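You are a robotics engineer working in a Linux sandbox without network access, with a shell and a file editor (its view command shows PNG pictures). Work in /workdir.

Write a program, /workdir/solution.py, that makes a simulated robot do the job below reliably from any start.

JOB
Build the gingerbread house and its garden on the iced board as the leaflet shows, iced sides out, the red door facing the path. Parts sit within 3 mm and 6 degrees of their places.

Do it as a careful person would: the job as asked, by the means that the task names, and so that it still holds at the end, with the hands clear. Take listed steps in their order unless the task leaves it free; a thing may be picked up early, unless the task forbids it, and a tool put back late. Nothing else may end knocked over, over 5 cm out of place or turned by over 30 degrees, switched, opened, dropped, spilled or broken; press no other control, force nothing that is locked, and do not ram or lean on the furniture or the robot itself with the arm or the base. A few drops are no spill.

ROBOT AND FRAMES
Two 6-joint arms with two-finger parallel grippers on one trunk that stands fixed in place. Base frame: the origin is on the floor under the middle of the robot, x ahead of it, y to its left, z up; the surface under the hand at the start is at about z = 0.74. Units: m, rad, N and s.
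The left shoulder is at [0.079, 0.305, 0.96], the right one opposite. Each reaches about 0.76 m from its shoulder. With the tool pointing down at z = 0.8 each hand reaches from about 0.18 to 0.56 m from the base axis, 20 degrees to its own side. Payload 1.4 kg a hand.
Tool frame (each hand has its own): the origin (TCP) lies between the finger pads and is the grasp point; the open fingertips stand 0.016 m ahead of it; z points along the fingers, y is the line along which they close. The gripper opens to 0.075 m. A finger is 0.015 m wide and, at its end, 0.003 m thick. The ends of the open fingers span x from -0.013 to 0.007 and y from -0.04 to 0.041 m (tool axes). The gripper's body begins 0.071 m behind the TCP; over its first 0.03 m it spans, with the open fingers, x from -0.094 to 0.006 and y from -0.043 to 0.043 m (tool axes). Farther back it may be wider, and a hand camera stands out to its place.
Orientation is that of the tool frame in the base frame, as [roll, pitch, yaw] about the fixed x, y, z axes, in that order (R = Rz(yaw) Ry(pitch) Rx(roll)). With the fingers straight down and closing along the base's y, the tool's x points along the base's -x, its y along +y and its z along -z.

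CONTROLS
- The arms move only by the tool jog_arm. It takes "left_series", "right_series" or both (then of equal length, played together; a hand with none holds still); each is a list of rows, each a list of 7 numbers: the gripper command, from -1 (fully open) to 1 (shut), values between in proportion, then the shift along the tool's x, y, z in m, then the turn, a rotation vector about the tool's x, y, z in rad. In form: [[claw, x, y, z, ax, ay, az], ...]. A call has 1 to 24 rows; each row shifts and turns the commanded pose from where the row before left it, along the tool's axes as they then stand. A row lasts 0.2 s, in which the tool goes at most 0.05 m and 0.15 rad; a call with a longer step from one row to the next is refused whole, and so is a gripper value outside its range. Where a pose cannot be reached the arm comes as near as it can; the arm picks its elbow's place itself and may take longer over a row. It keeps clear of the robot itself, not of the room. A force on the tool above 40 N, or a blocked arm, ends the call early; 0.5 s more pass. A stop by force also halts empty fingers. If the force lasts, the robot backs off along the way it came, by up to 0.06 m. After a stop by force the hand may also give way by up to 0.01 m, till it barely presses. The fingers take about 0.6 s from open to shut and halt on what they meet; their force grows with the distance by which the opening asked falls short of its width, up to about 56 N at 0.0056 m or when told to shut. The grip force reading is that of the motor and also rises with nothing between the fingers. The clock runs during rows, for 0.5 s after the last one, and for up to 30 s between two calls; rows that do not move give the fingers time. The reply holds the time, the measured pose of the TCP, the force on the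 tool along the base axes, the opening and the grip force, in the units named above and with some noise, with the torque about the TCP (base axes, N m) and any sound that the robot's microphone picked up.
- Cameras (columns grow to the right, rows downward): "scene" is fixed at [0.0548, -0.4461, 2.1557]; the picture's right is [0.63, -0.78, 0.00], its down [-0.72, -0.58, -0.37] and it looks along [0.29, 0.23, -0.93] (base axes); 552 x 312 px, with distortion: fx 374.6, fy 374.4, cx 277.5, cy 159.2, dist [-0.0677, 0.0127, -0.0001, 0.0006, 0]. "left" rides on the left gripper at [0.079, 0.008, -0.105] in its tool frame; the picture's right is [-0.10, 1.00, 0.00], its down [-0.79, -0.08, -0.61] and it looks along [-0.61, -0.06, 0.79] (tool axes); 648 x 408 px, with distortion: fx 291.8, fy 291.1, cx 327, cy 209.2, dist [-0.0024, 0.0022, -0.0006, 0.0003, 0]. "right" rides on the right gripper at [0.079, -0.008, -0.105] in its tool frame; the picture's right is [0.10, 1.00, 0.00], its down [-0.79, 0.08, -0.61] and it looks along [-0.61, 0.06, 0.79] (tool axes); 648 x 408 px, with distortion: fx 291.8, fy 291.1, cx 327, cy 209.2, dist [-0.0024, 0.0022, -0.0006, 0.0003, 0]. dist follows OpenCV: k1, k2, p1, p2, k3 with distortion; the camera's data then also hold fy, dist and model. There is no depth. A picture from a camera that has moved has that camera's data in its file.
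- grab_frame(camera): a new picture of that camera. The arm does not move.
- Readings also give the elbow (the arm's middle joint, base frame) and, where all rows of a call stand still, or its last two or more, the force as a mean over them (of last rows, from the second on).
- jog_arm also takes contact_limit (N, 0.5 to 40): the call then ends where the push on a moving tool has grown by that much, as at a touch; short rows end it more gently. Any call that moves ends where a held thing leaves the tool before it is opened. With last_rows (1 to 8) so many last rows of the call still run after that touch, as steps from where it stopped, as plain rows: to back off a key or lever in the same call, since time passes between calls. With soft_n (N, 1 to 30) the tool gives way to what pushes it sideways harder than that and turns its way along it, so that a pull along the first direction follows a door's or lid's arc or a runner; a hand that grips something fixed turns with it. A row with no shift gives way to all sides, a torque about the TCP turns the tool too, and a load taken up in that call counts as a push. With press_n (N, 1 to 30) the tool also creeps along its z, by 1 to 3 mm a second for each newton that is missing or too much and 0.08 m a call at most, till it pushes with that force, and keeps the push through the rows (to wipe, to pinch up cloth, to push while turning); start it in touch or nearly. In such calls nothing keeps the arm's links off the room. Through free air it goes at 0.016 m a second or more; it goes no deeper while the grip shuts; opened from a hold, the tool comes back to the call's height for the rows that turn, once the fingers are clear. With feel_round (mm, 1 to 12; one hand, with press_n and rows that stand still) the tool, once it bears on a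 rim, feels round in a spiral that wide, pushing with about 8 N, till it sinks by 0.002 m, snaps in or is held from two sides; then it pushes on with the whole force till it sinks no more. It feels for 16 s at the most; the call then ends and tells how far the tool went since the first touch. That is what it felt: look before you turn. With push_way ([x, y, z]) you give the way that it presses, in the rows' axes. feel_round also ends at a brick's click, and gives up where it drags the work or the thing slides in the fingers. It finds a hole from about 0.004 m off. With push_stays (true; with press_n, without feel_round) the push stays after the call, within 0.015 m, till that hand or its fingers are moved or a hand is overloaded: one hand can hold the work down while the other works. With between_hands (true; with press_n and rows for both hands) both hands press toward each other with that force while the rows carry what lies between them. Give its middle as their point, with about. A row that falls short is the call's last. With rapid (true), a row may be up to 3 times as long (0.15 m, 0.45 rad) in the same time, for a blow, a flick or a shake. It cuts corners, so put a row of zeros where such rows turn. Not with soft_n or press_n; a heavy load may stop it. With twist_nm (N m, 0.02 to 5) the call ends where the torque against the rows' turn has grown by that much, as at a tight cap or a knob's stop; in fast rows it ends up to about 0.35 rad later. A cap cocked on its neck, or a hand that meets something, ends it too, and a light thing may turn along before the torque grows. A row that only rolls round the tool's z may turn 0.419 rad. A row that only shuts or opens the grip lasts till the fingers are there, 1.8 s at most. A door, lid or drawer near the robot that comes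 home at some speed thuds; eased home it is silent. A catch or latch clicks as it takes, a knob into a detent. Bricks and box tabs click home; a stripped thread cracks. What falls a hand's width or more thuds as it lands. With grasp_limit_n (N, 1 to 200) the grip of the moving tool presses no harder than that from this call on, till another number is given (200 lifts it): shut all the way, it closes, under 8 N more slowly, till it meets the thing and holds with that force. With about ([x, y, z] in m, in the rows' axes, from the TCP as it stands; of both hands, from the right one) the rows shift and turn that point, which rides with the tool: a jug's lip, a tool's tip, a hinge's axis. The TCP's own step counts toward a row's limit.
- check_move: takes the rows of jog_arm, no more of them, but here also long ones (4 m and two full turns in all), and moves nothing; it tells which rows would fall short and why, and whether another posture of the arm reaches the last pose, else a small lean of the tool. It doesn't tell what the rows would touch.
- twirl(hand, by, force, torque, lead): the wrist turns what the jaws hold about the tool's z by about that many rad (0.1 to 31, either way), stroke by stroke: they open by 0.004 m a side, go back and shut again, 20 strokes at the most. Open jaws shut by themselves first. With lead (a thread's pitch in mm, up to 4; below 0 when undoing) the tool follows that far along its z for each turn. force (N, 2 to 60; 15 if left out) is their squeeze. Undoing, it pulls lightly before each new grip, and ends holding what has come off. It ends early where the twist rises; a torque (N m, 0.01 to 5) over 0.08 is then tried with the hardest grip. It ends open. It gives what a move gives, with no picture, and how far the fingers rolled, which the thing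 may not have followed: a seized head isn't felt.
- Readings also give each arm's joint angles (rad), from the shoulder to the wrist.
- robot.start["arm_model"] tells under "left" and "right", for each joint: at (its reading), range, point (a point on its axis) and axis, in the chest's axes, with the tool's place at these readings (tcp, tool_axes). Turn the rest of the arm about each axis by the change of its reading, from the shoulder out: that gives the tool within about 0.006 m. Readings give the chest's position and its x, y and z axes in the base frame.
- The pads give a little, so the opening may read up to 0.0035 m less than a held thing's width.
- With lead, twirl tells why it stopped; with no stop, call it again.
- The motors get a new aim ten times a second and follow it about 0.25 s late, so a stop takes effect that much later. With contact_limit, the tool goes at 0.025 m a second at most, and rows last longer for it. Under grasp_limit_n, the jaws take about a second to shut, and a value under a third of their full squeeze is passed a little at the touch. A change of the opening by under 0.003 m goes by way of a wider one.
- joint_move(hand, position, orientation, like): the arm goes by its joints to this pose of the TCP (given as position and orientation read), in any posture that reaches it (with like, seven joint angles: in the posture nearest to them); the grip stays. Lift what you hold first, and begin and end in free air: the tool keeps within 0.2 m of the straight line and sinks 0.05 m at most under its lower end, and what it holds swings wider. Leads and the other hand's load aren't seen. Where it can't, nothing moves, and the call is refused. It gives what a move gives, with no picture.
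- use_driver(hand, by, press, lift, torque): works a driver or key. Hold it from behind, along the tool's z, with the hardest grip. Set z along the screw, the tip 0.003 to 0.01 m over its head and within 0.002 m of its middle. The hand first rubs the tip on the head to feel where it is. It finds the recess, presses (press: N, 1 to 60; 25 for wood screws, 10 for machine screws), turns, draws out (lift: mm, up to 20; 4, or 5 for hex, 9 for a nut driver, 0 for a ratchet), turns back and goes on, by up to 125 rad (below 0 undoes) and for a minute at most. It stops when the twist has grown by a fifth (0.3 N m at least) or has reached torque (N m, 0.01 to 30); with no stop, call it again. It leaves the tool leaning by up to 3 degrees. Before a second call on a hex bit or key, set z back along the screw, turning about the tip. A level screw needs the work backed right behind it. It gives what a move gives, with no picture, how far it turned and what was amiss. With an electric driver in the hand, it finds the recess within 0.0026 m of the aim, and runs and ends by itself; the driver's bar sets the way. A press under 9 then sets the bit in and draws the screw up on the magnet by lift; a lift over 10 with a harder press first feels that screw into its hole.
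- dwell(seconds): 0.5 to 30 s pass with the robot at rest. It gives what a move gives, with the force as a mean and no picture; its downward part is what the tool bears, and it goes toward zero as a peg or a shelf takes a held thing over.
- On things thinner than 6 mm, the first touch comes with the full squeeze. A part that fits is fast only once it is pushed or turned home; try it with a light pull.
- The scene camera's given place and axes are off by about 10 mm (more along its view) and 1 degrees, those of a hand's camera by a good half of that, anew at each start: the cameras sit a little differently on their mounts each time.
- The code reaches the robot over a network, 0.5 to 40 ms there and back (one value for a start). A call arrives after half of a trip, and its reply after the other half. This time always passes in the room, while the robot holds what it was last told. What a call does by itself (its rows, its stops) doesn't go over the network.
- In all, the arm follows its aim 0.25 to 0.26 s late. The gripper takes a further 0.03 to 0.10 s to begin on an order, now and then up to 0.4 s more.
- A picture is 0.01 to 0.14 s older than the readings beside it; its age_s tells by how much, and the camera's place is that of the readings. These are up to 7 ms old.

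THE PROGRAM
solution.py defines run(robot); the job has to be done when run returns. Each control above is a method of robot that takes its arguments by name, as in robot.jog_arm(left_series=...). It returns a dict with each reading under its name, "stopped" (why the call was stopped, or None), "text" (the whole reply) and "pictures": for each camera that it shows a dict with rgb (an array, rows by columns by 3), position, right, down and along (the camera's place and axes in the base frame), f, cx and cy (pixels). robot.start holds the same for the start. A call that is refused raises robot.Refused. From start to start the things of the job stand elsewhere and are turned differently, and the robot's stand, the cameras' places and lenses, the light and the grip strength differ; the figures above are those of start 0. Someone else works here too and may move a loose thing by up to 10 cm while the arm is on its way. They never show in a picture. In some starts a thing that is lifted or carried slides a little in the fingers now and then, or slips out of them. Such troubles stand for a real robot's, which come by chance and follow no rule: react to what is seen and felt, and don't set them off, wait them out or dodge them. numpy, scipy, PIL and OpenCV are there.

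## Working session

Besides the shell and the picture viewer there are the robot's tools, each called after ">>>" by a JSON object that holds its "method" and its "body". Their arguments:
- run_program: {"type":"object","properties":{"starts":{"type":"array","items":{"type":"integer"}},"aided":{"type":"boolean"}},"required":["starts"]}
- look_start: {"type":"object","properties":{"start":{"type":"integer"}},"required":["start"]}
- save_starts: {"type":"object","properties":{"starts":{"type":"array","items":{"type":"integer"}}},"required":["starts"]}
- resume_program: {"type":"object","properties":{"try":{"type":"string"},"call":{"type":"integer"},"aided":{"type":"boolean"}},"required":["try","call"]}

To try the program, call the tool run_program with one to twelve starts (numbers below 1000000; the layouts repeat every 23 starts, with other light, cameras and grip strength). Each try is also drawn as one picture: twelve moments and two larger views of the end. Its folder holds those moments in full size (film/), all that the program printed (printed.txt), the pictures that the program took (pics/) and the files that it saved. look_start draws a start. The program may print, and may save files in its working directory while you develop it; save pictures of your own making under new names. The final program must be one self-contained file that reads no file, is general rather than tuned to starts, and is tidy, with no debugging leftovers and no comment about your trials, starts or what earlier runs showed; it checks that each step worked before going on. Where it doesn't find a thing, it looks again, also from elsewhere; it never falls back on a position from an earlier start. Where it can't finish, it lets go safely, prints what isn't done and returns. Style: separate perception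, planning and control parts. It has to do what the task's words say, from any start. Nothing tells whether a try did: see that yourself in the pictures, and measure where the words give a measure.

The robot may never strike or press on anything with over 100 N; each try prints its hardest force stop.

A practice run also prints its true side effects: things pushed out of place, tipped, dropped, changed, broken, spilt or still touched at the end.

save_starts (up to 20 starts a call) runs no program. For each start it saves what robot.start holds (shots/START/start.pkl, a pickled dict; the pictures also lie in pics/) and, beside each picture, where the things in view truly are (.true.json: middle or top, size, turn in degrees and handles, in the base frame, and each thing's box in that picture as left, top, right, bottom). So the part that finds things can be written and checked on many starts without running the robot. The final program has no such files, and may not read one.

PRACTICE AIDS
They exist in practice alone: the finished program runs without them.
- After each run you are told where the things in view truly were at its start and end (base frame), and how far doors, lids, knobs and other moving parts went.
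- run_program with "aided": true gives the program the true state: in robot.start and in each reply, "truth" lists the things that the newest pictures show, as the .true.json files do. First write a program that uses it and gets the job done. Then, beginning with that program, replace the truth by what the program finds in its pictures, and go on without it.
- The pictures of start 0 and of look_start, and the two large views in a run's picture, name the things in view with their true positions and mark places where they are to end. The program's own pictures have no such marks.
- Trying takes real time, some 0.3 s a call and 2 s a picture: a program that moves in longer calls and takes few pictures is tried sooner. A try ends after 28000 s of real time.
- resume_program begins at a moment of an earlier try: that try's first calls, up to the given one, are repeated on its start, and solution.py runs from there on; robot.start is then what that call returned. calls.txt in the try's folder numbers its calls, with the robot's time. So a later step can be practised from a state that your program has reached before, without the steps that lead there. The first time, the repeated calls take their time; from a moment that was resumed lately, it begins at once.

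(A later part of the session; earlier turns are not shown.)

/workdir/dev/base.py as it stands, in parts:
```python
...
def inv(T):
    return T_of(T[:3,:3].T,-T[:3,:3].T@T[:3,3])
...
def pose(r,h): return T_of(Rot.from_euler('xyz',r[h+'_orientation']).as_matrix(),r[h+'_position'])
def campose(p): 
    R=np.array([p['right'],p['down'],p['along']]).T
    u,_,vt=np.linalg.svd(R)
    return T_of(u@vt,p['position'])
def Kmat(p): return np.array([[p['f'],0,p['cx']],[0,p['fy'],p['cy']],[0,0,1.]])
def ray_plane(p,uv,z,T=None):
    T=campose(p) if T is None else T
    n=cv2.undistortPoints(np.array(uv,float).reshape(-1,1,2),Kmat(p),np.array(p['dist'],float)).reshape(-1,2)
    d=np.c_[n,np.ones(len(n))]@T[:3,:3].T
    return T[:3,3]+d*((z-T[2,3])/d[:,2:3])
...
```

View /workdir/tmp/c.png

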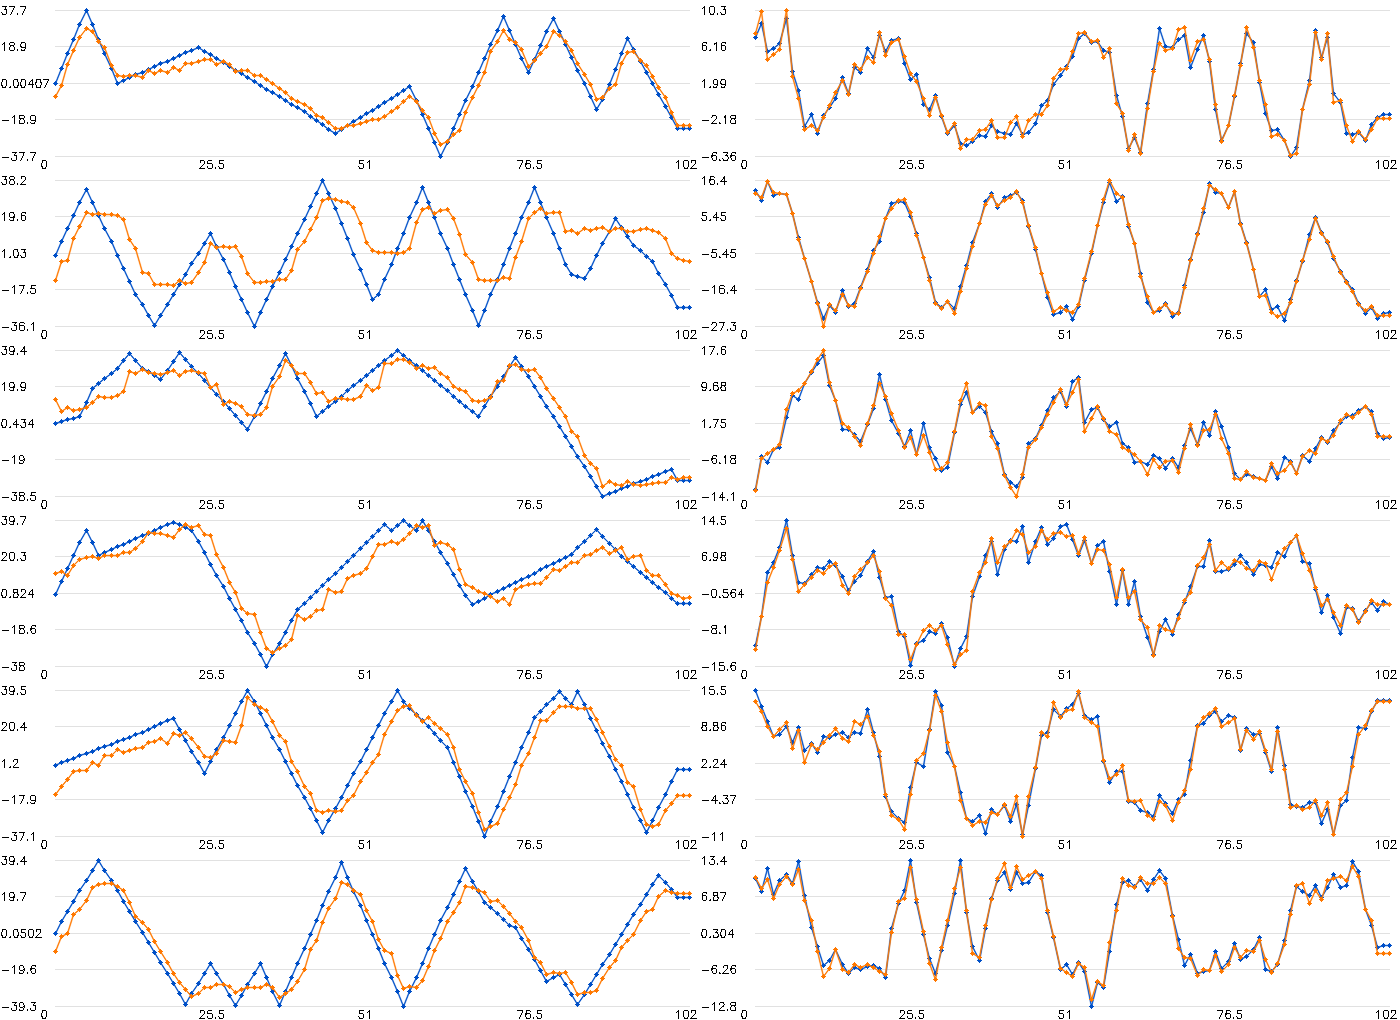

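```bash
cd /workdir; cat > tmp/bb.py <<'E'
import sys;sys.path.insert(0,'/workdir/dev')
from base import *
from scipy.optimize import least_squares
from scipy.ndimage import map_coordinates
np.set_printoptions(precision=2,suppress=True,linewidth=170)
log,pics=pickle.load(open('runs/006_start2/log.pkl','rb'))
def proj(p,T,X):
    Xc=(X-T[:3,3])@T[:3,:3]
    return cv2.projectPoints(Xc.reshape(-1,1,3),np.zeros(3),np.zeros(3),Kmat(p),np.array(p['dist'],float))[0].reshape(-1,2)
def blobs(p):
    g=p['rgb'][:,:,1].astype(np.float32)
    bg=cv2.morphologyEx(g,cv2.MORPH_CLOSE,np.ones((31,31)))
    m=((g<0.72*bg)&(bg>170)).astype(np.uint8)
    n,l,s,c=cv2.connectedComponentsWithStats(m)
    out=[]
    for k in range(1,n):
        if 15<s[k,4]<2500:
            ring=(cv2.dilate((l==k).astype(np.uint8),np.ones((9,9)))>0)&~(cv2.dilate((l==k).astype(np.uint8),np.ones((5,5)))>0)
            if g[ring].min()>165 and s[k,0]>1 and s[k,1]>1 and s[k,0]+s[k,2]<646: out.append(c[k])
    return np.array(out)
for i in (0,1,3):
    p=pics[i]['pic'];b=blobs(p);X=ray_plane(p,b,0.766)
    print(i,((X[:,:2]-[.505,-.1])*1000)[np.argsort(X[:,0])].round(0).tolist())
E
python3 tmp/bb.py
```

```text
0 [[-107.0, 3.0], [-102.0, 62.0], [-99.0, -59.0], [-91.0, -2.0], [-75.0, 5.0], [-62.0, 37.0], [-61.0, -33.0], [-60.0, -1.0], [-54.0, 95.0], [-51.0, -87.0], [-44.0, 6.0], [-28.0, 0.0], [-13.0, 4.0], [65.0, 6.0]]
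1 [[-107.0, 2.0], [-101.0, 61.0], [-90.0, -4.0], [-74.0, 2.0], [-61.0, 36.0], [-59.0, -36.0], [-58.0, -4.0], [-52.0, 95.0], [-49.0, -91.0], [-42.0, 3.0], [-26.0, -3.0], [-10.0, -0.0], [69.0, 2.0]]
3 [[-109.0, 6.0], [-98.0, -60.0], [-91.0, -0.0], [-75.0, 6.0], [-59.0, -33.0], [-58.0, -0.0], [-47.0, -89.0], [-42.0, 6.0], [-26.0, 0.0], [-9.0, 1.0]]
```

```bash
cd /workdir; cat > dev/view.py <<'E'
import numpy as np,cv2
def zoom(img,x0,y0,x1,y1,s=3,step=20,gamma=1.0,flip=True):
    "img rgb; coordinates are in the upright (flipped) picture"
    i=img[::-1,::-1] if flip else img
    i=(255*(i[y0:y1,x0:x1,::-1]/255.)**gamma).astype(np.uint8)
    i=cv2.resize(i,None,fx=s,fy=s,interpolation=cv2.INTER_CUBIC)
    for x in range(-(-x0//step)*step,x1,step):
        for y in range(-(-y0//step)*step,y1,step):
            cv2.circle(i,(int((x-x0+.5)*s),int((y-y0+.5)*s)),1,(255,0,255),-1)
        cv2.putText(i,str(x),(int((x-x0)*s)-10,10),0,0.35,(0,255,255))
    for y in range(-(-y0//step)*step,y1,step): cv2.putText(i,str(y),(0,int((y-y0)*s)+5),0,0.35,(0,255,255))
    return i
E
python3 -c "
import sys,pickle; sys.path.insert(0,'dev')
from view import *
log,pics=pickle.load(open('runs/006_start2/log.pkl','rb'))
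a=zoom(pics[2]['pic']['rgb'],80,0,630,250,3,20,0.6)
b=zoom(pics[35]['pic']['rgb'],80,0,630,250,3,20,0.6)
cv2.imwrite('tmp/a.png',np.vstack([a,b]))
"
```

```text
(no output)
```

View /workdir/tmp/a.png

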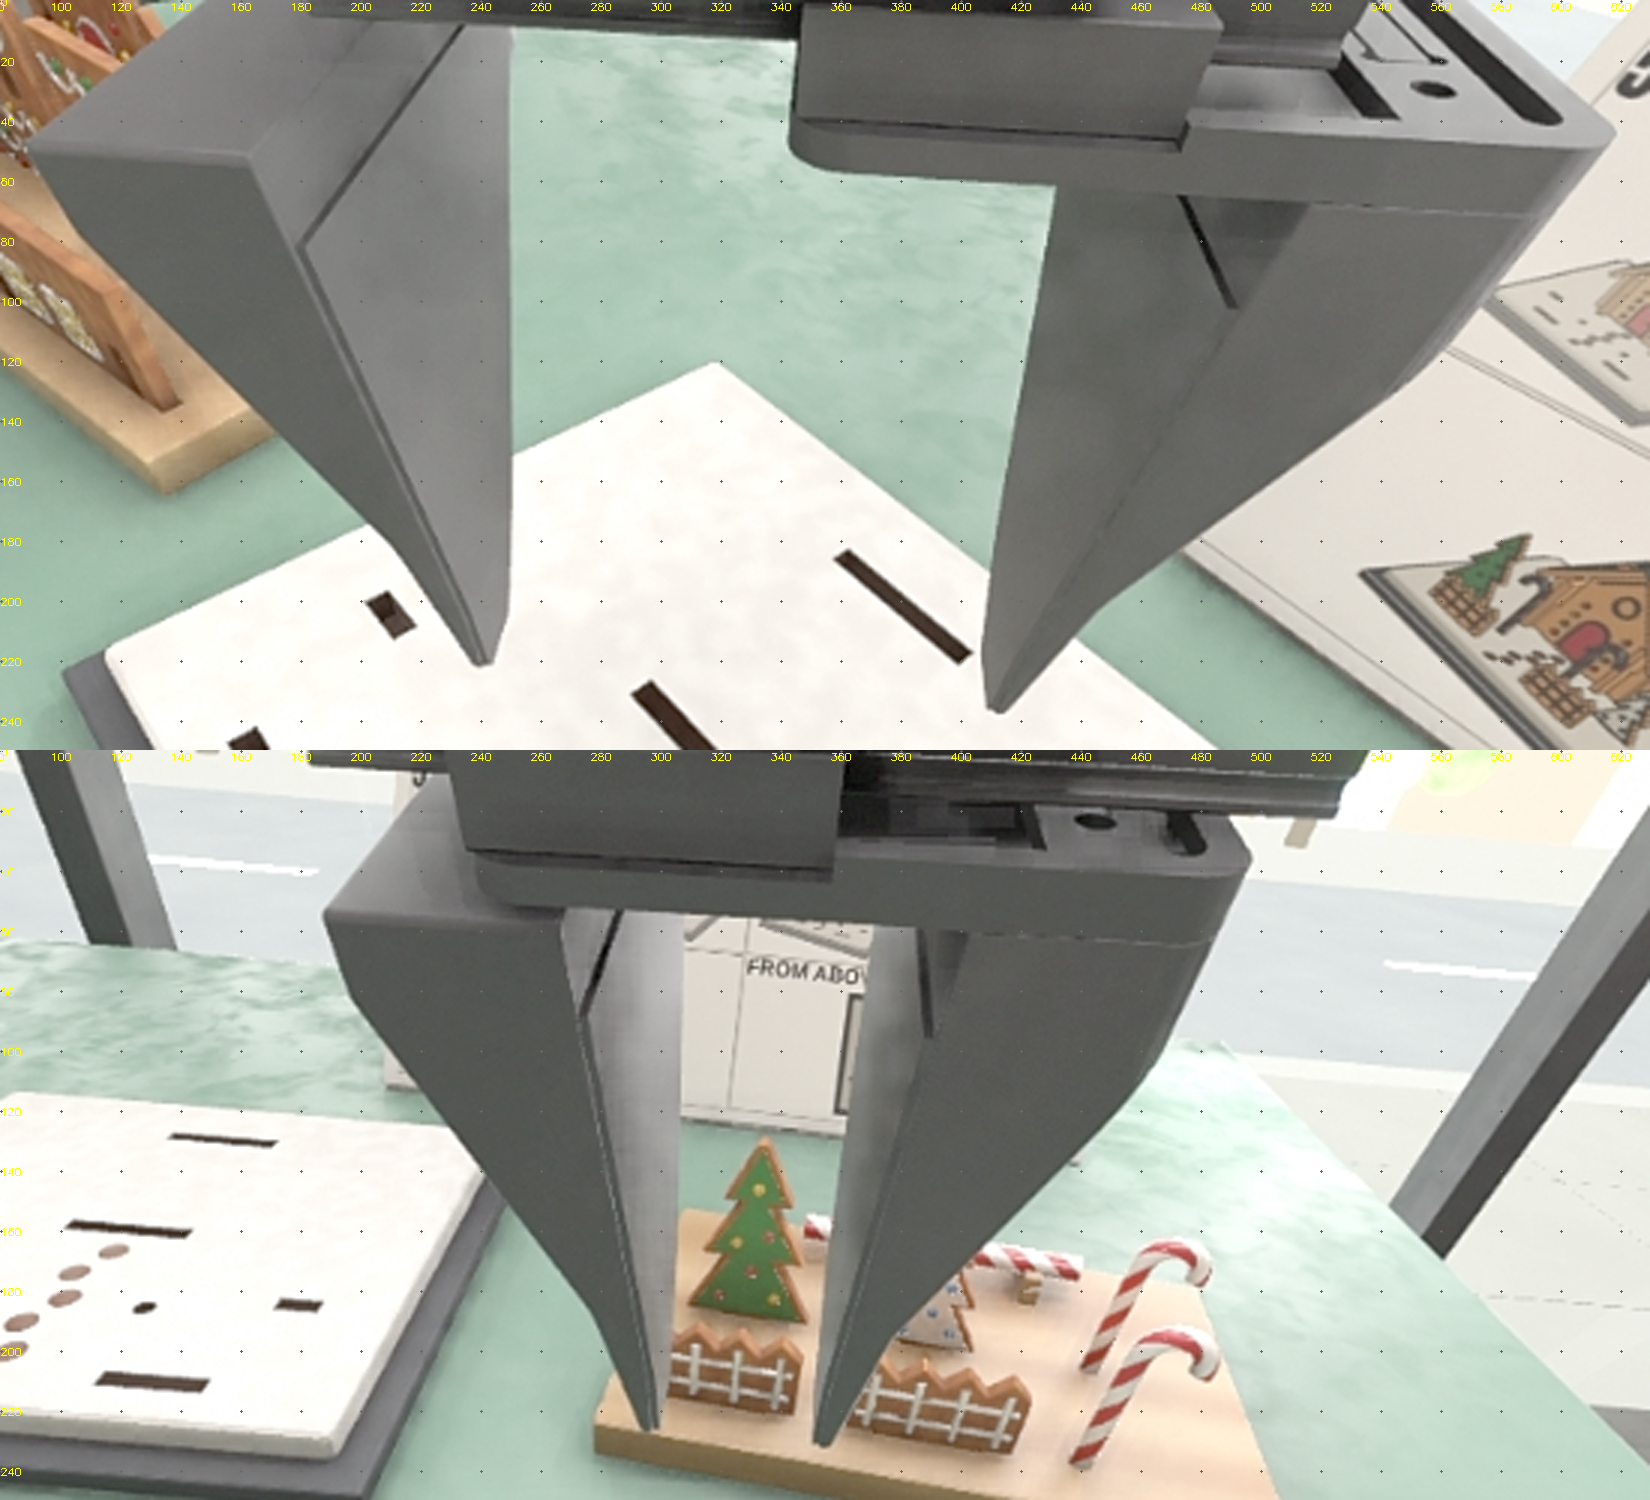

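```bash
cd /workdir; cat > tmp/t.py <<'E'
import sys;sys.path.insert(0,'/workdir/dev')
from base import *
np.set_printoptions(precision=1,suppress=True,linewidth=170)
log,pics=pickle.load(open('runs/006_start2/log.pkl','rb'))
e=pics[35];p=e['pic'];C=inv(pose(e['r'],'right'))@campose(p);print(C[:3,3]*1e3)
def ray(uv):
    n=cv2.undistortPoints(np.array([[[647-uv[0],407-uv[1]]]],float),Kmat(p),np.array(p['dist'],float)).ravel()
    d=C[:3,:3]@[*n,1];return d/np.linalg.norm(d)
def tri(a,b,s):
    A=np.zeros((3,3));B=np.zeros(3)
    for uv,w in ((a,.075),(b,.0225)):
        d=ray(uv);P=np.eye(3)-np.outer(d,d);A+=P;B+=P@(C[:3,3]-[0,s*w/2,0])
    return np.linalg.solve(A,B)*1e3
for n,a,b,s in (('tip',(240.5,221),(296,226),1),('k1',(210,182),(277,187),1),('k2',(105,77),(197,83),1),('bo',(89,49),(188,55),1),('bi',(162,52),(265,58),1),('pad',(180,82),(273,88.5),1),
  ('tip',(412,237),(353.5,231.5),-1),('k1',(447,201),(378,195),-1),('pad',(491,103),(390,95),-1),('pc',(618,44),(497,36),-1),('pi',(343,49),(238,42),-1),('hole',(557.5,29.5),(445,23.5),-1),('plate_low',(594,71),(482,63),-1)):
    print(n,tri(a,b,s))
def onplane(uv,ax,v):
    d=ray(uv);return (C[:3,3]+d*(v-C[ax,3])/d[ax])*1e3
for uv in ((250,10),(250.5,150),(249,203),(244,220)): print(uv,onplane(uv,1,.0375))
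for uv in ((431,62),(413,170),(407,220),(409,235)): print(uv,onplane(uv,1,-.0375))
for uv in ((543,131),(594,71),(447,201),(412,237),(409,236)): print(uv,onplane(uv,0,.006))
E
python3 tmp/t.py; python3 -c "
import sys,pickle; sys.path.insert(0,'dev')
from view import *
log,pics=pickle.load(open('runs/006_start2/log.pkl','rb'))
a=[zoom(pics[k]['pic']['rgb'],240,20,440,310,3,20,0.6) for k in (40,41,42)]
cv2.imwrite('tmp/a.png',np.hstack(a))
"
```

```text
[  78.7   -6.6 -105.2]
tip [7.6 0.2 9.5]
k1 [  9.2   5.4 -19.8]
k2 [  8.9  22.6 -61.8]
bo [  8.6  22.5 -69.3]
bi [  9.2   2.5 -69.8]
pad [  7.7   2.  -60.7]
tip [ 8.5 -3.9  9. ]
k1 [  6.7 -11.  -16.5]
pad [  8.1  -7.1 -60.5]
pc [  5.5 -28.5 -75.3]
pi [  5.8  32.4 -71.4]
hole [ -0.7 -18.  -75.3]
plate_low [  5.5 -27.9 -69. ]
(250, 10) [-59.6  37.5 -55.3]
(250.5, 150) [-23.4  37.5  -6.8]
(249, 203) [-5.4 37.5 12.7]
(244, 220) [ 4.7 37.5 13. ]
(431, 62) [-32.  -37.5 -50.3]
(413, 170) [ -9.6 -37.5 -15.1]
(407, 220) [  5.2 -37.5   0.9]
(409, 235) [ 13.2 -37.5   0.2]
(543, 131) [  6.  -64.  -50.8]
(594, 71) [  6.  -65.1 -69. ]
(447, 201) [  6.  -48.9 -15.4]
(412, 237) [  6.  -42.6  13.3]
(409, 236) [  6.  -41.1  12.6]
```

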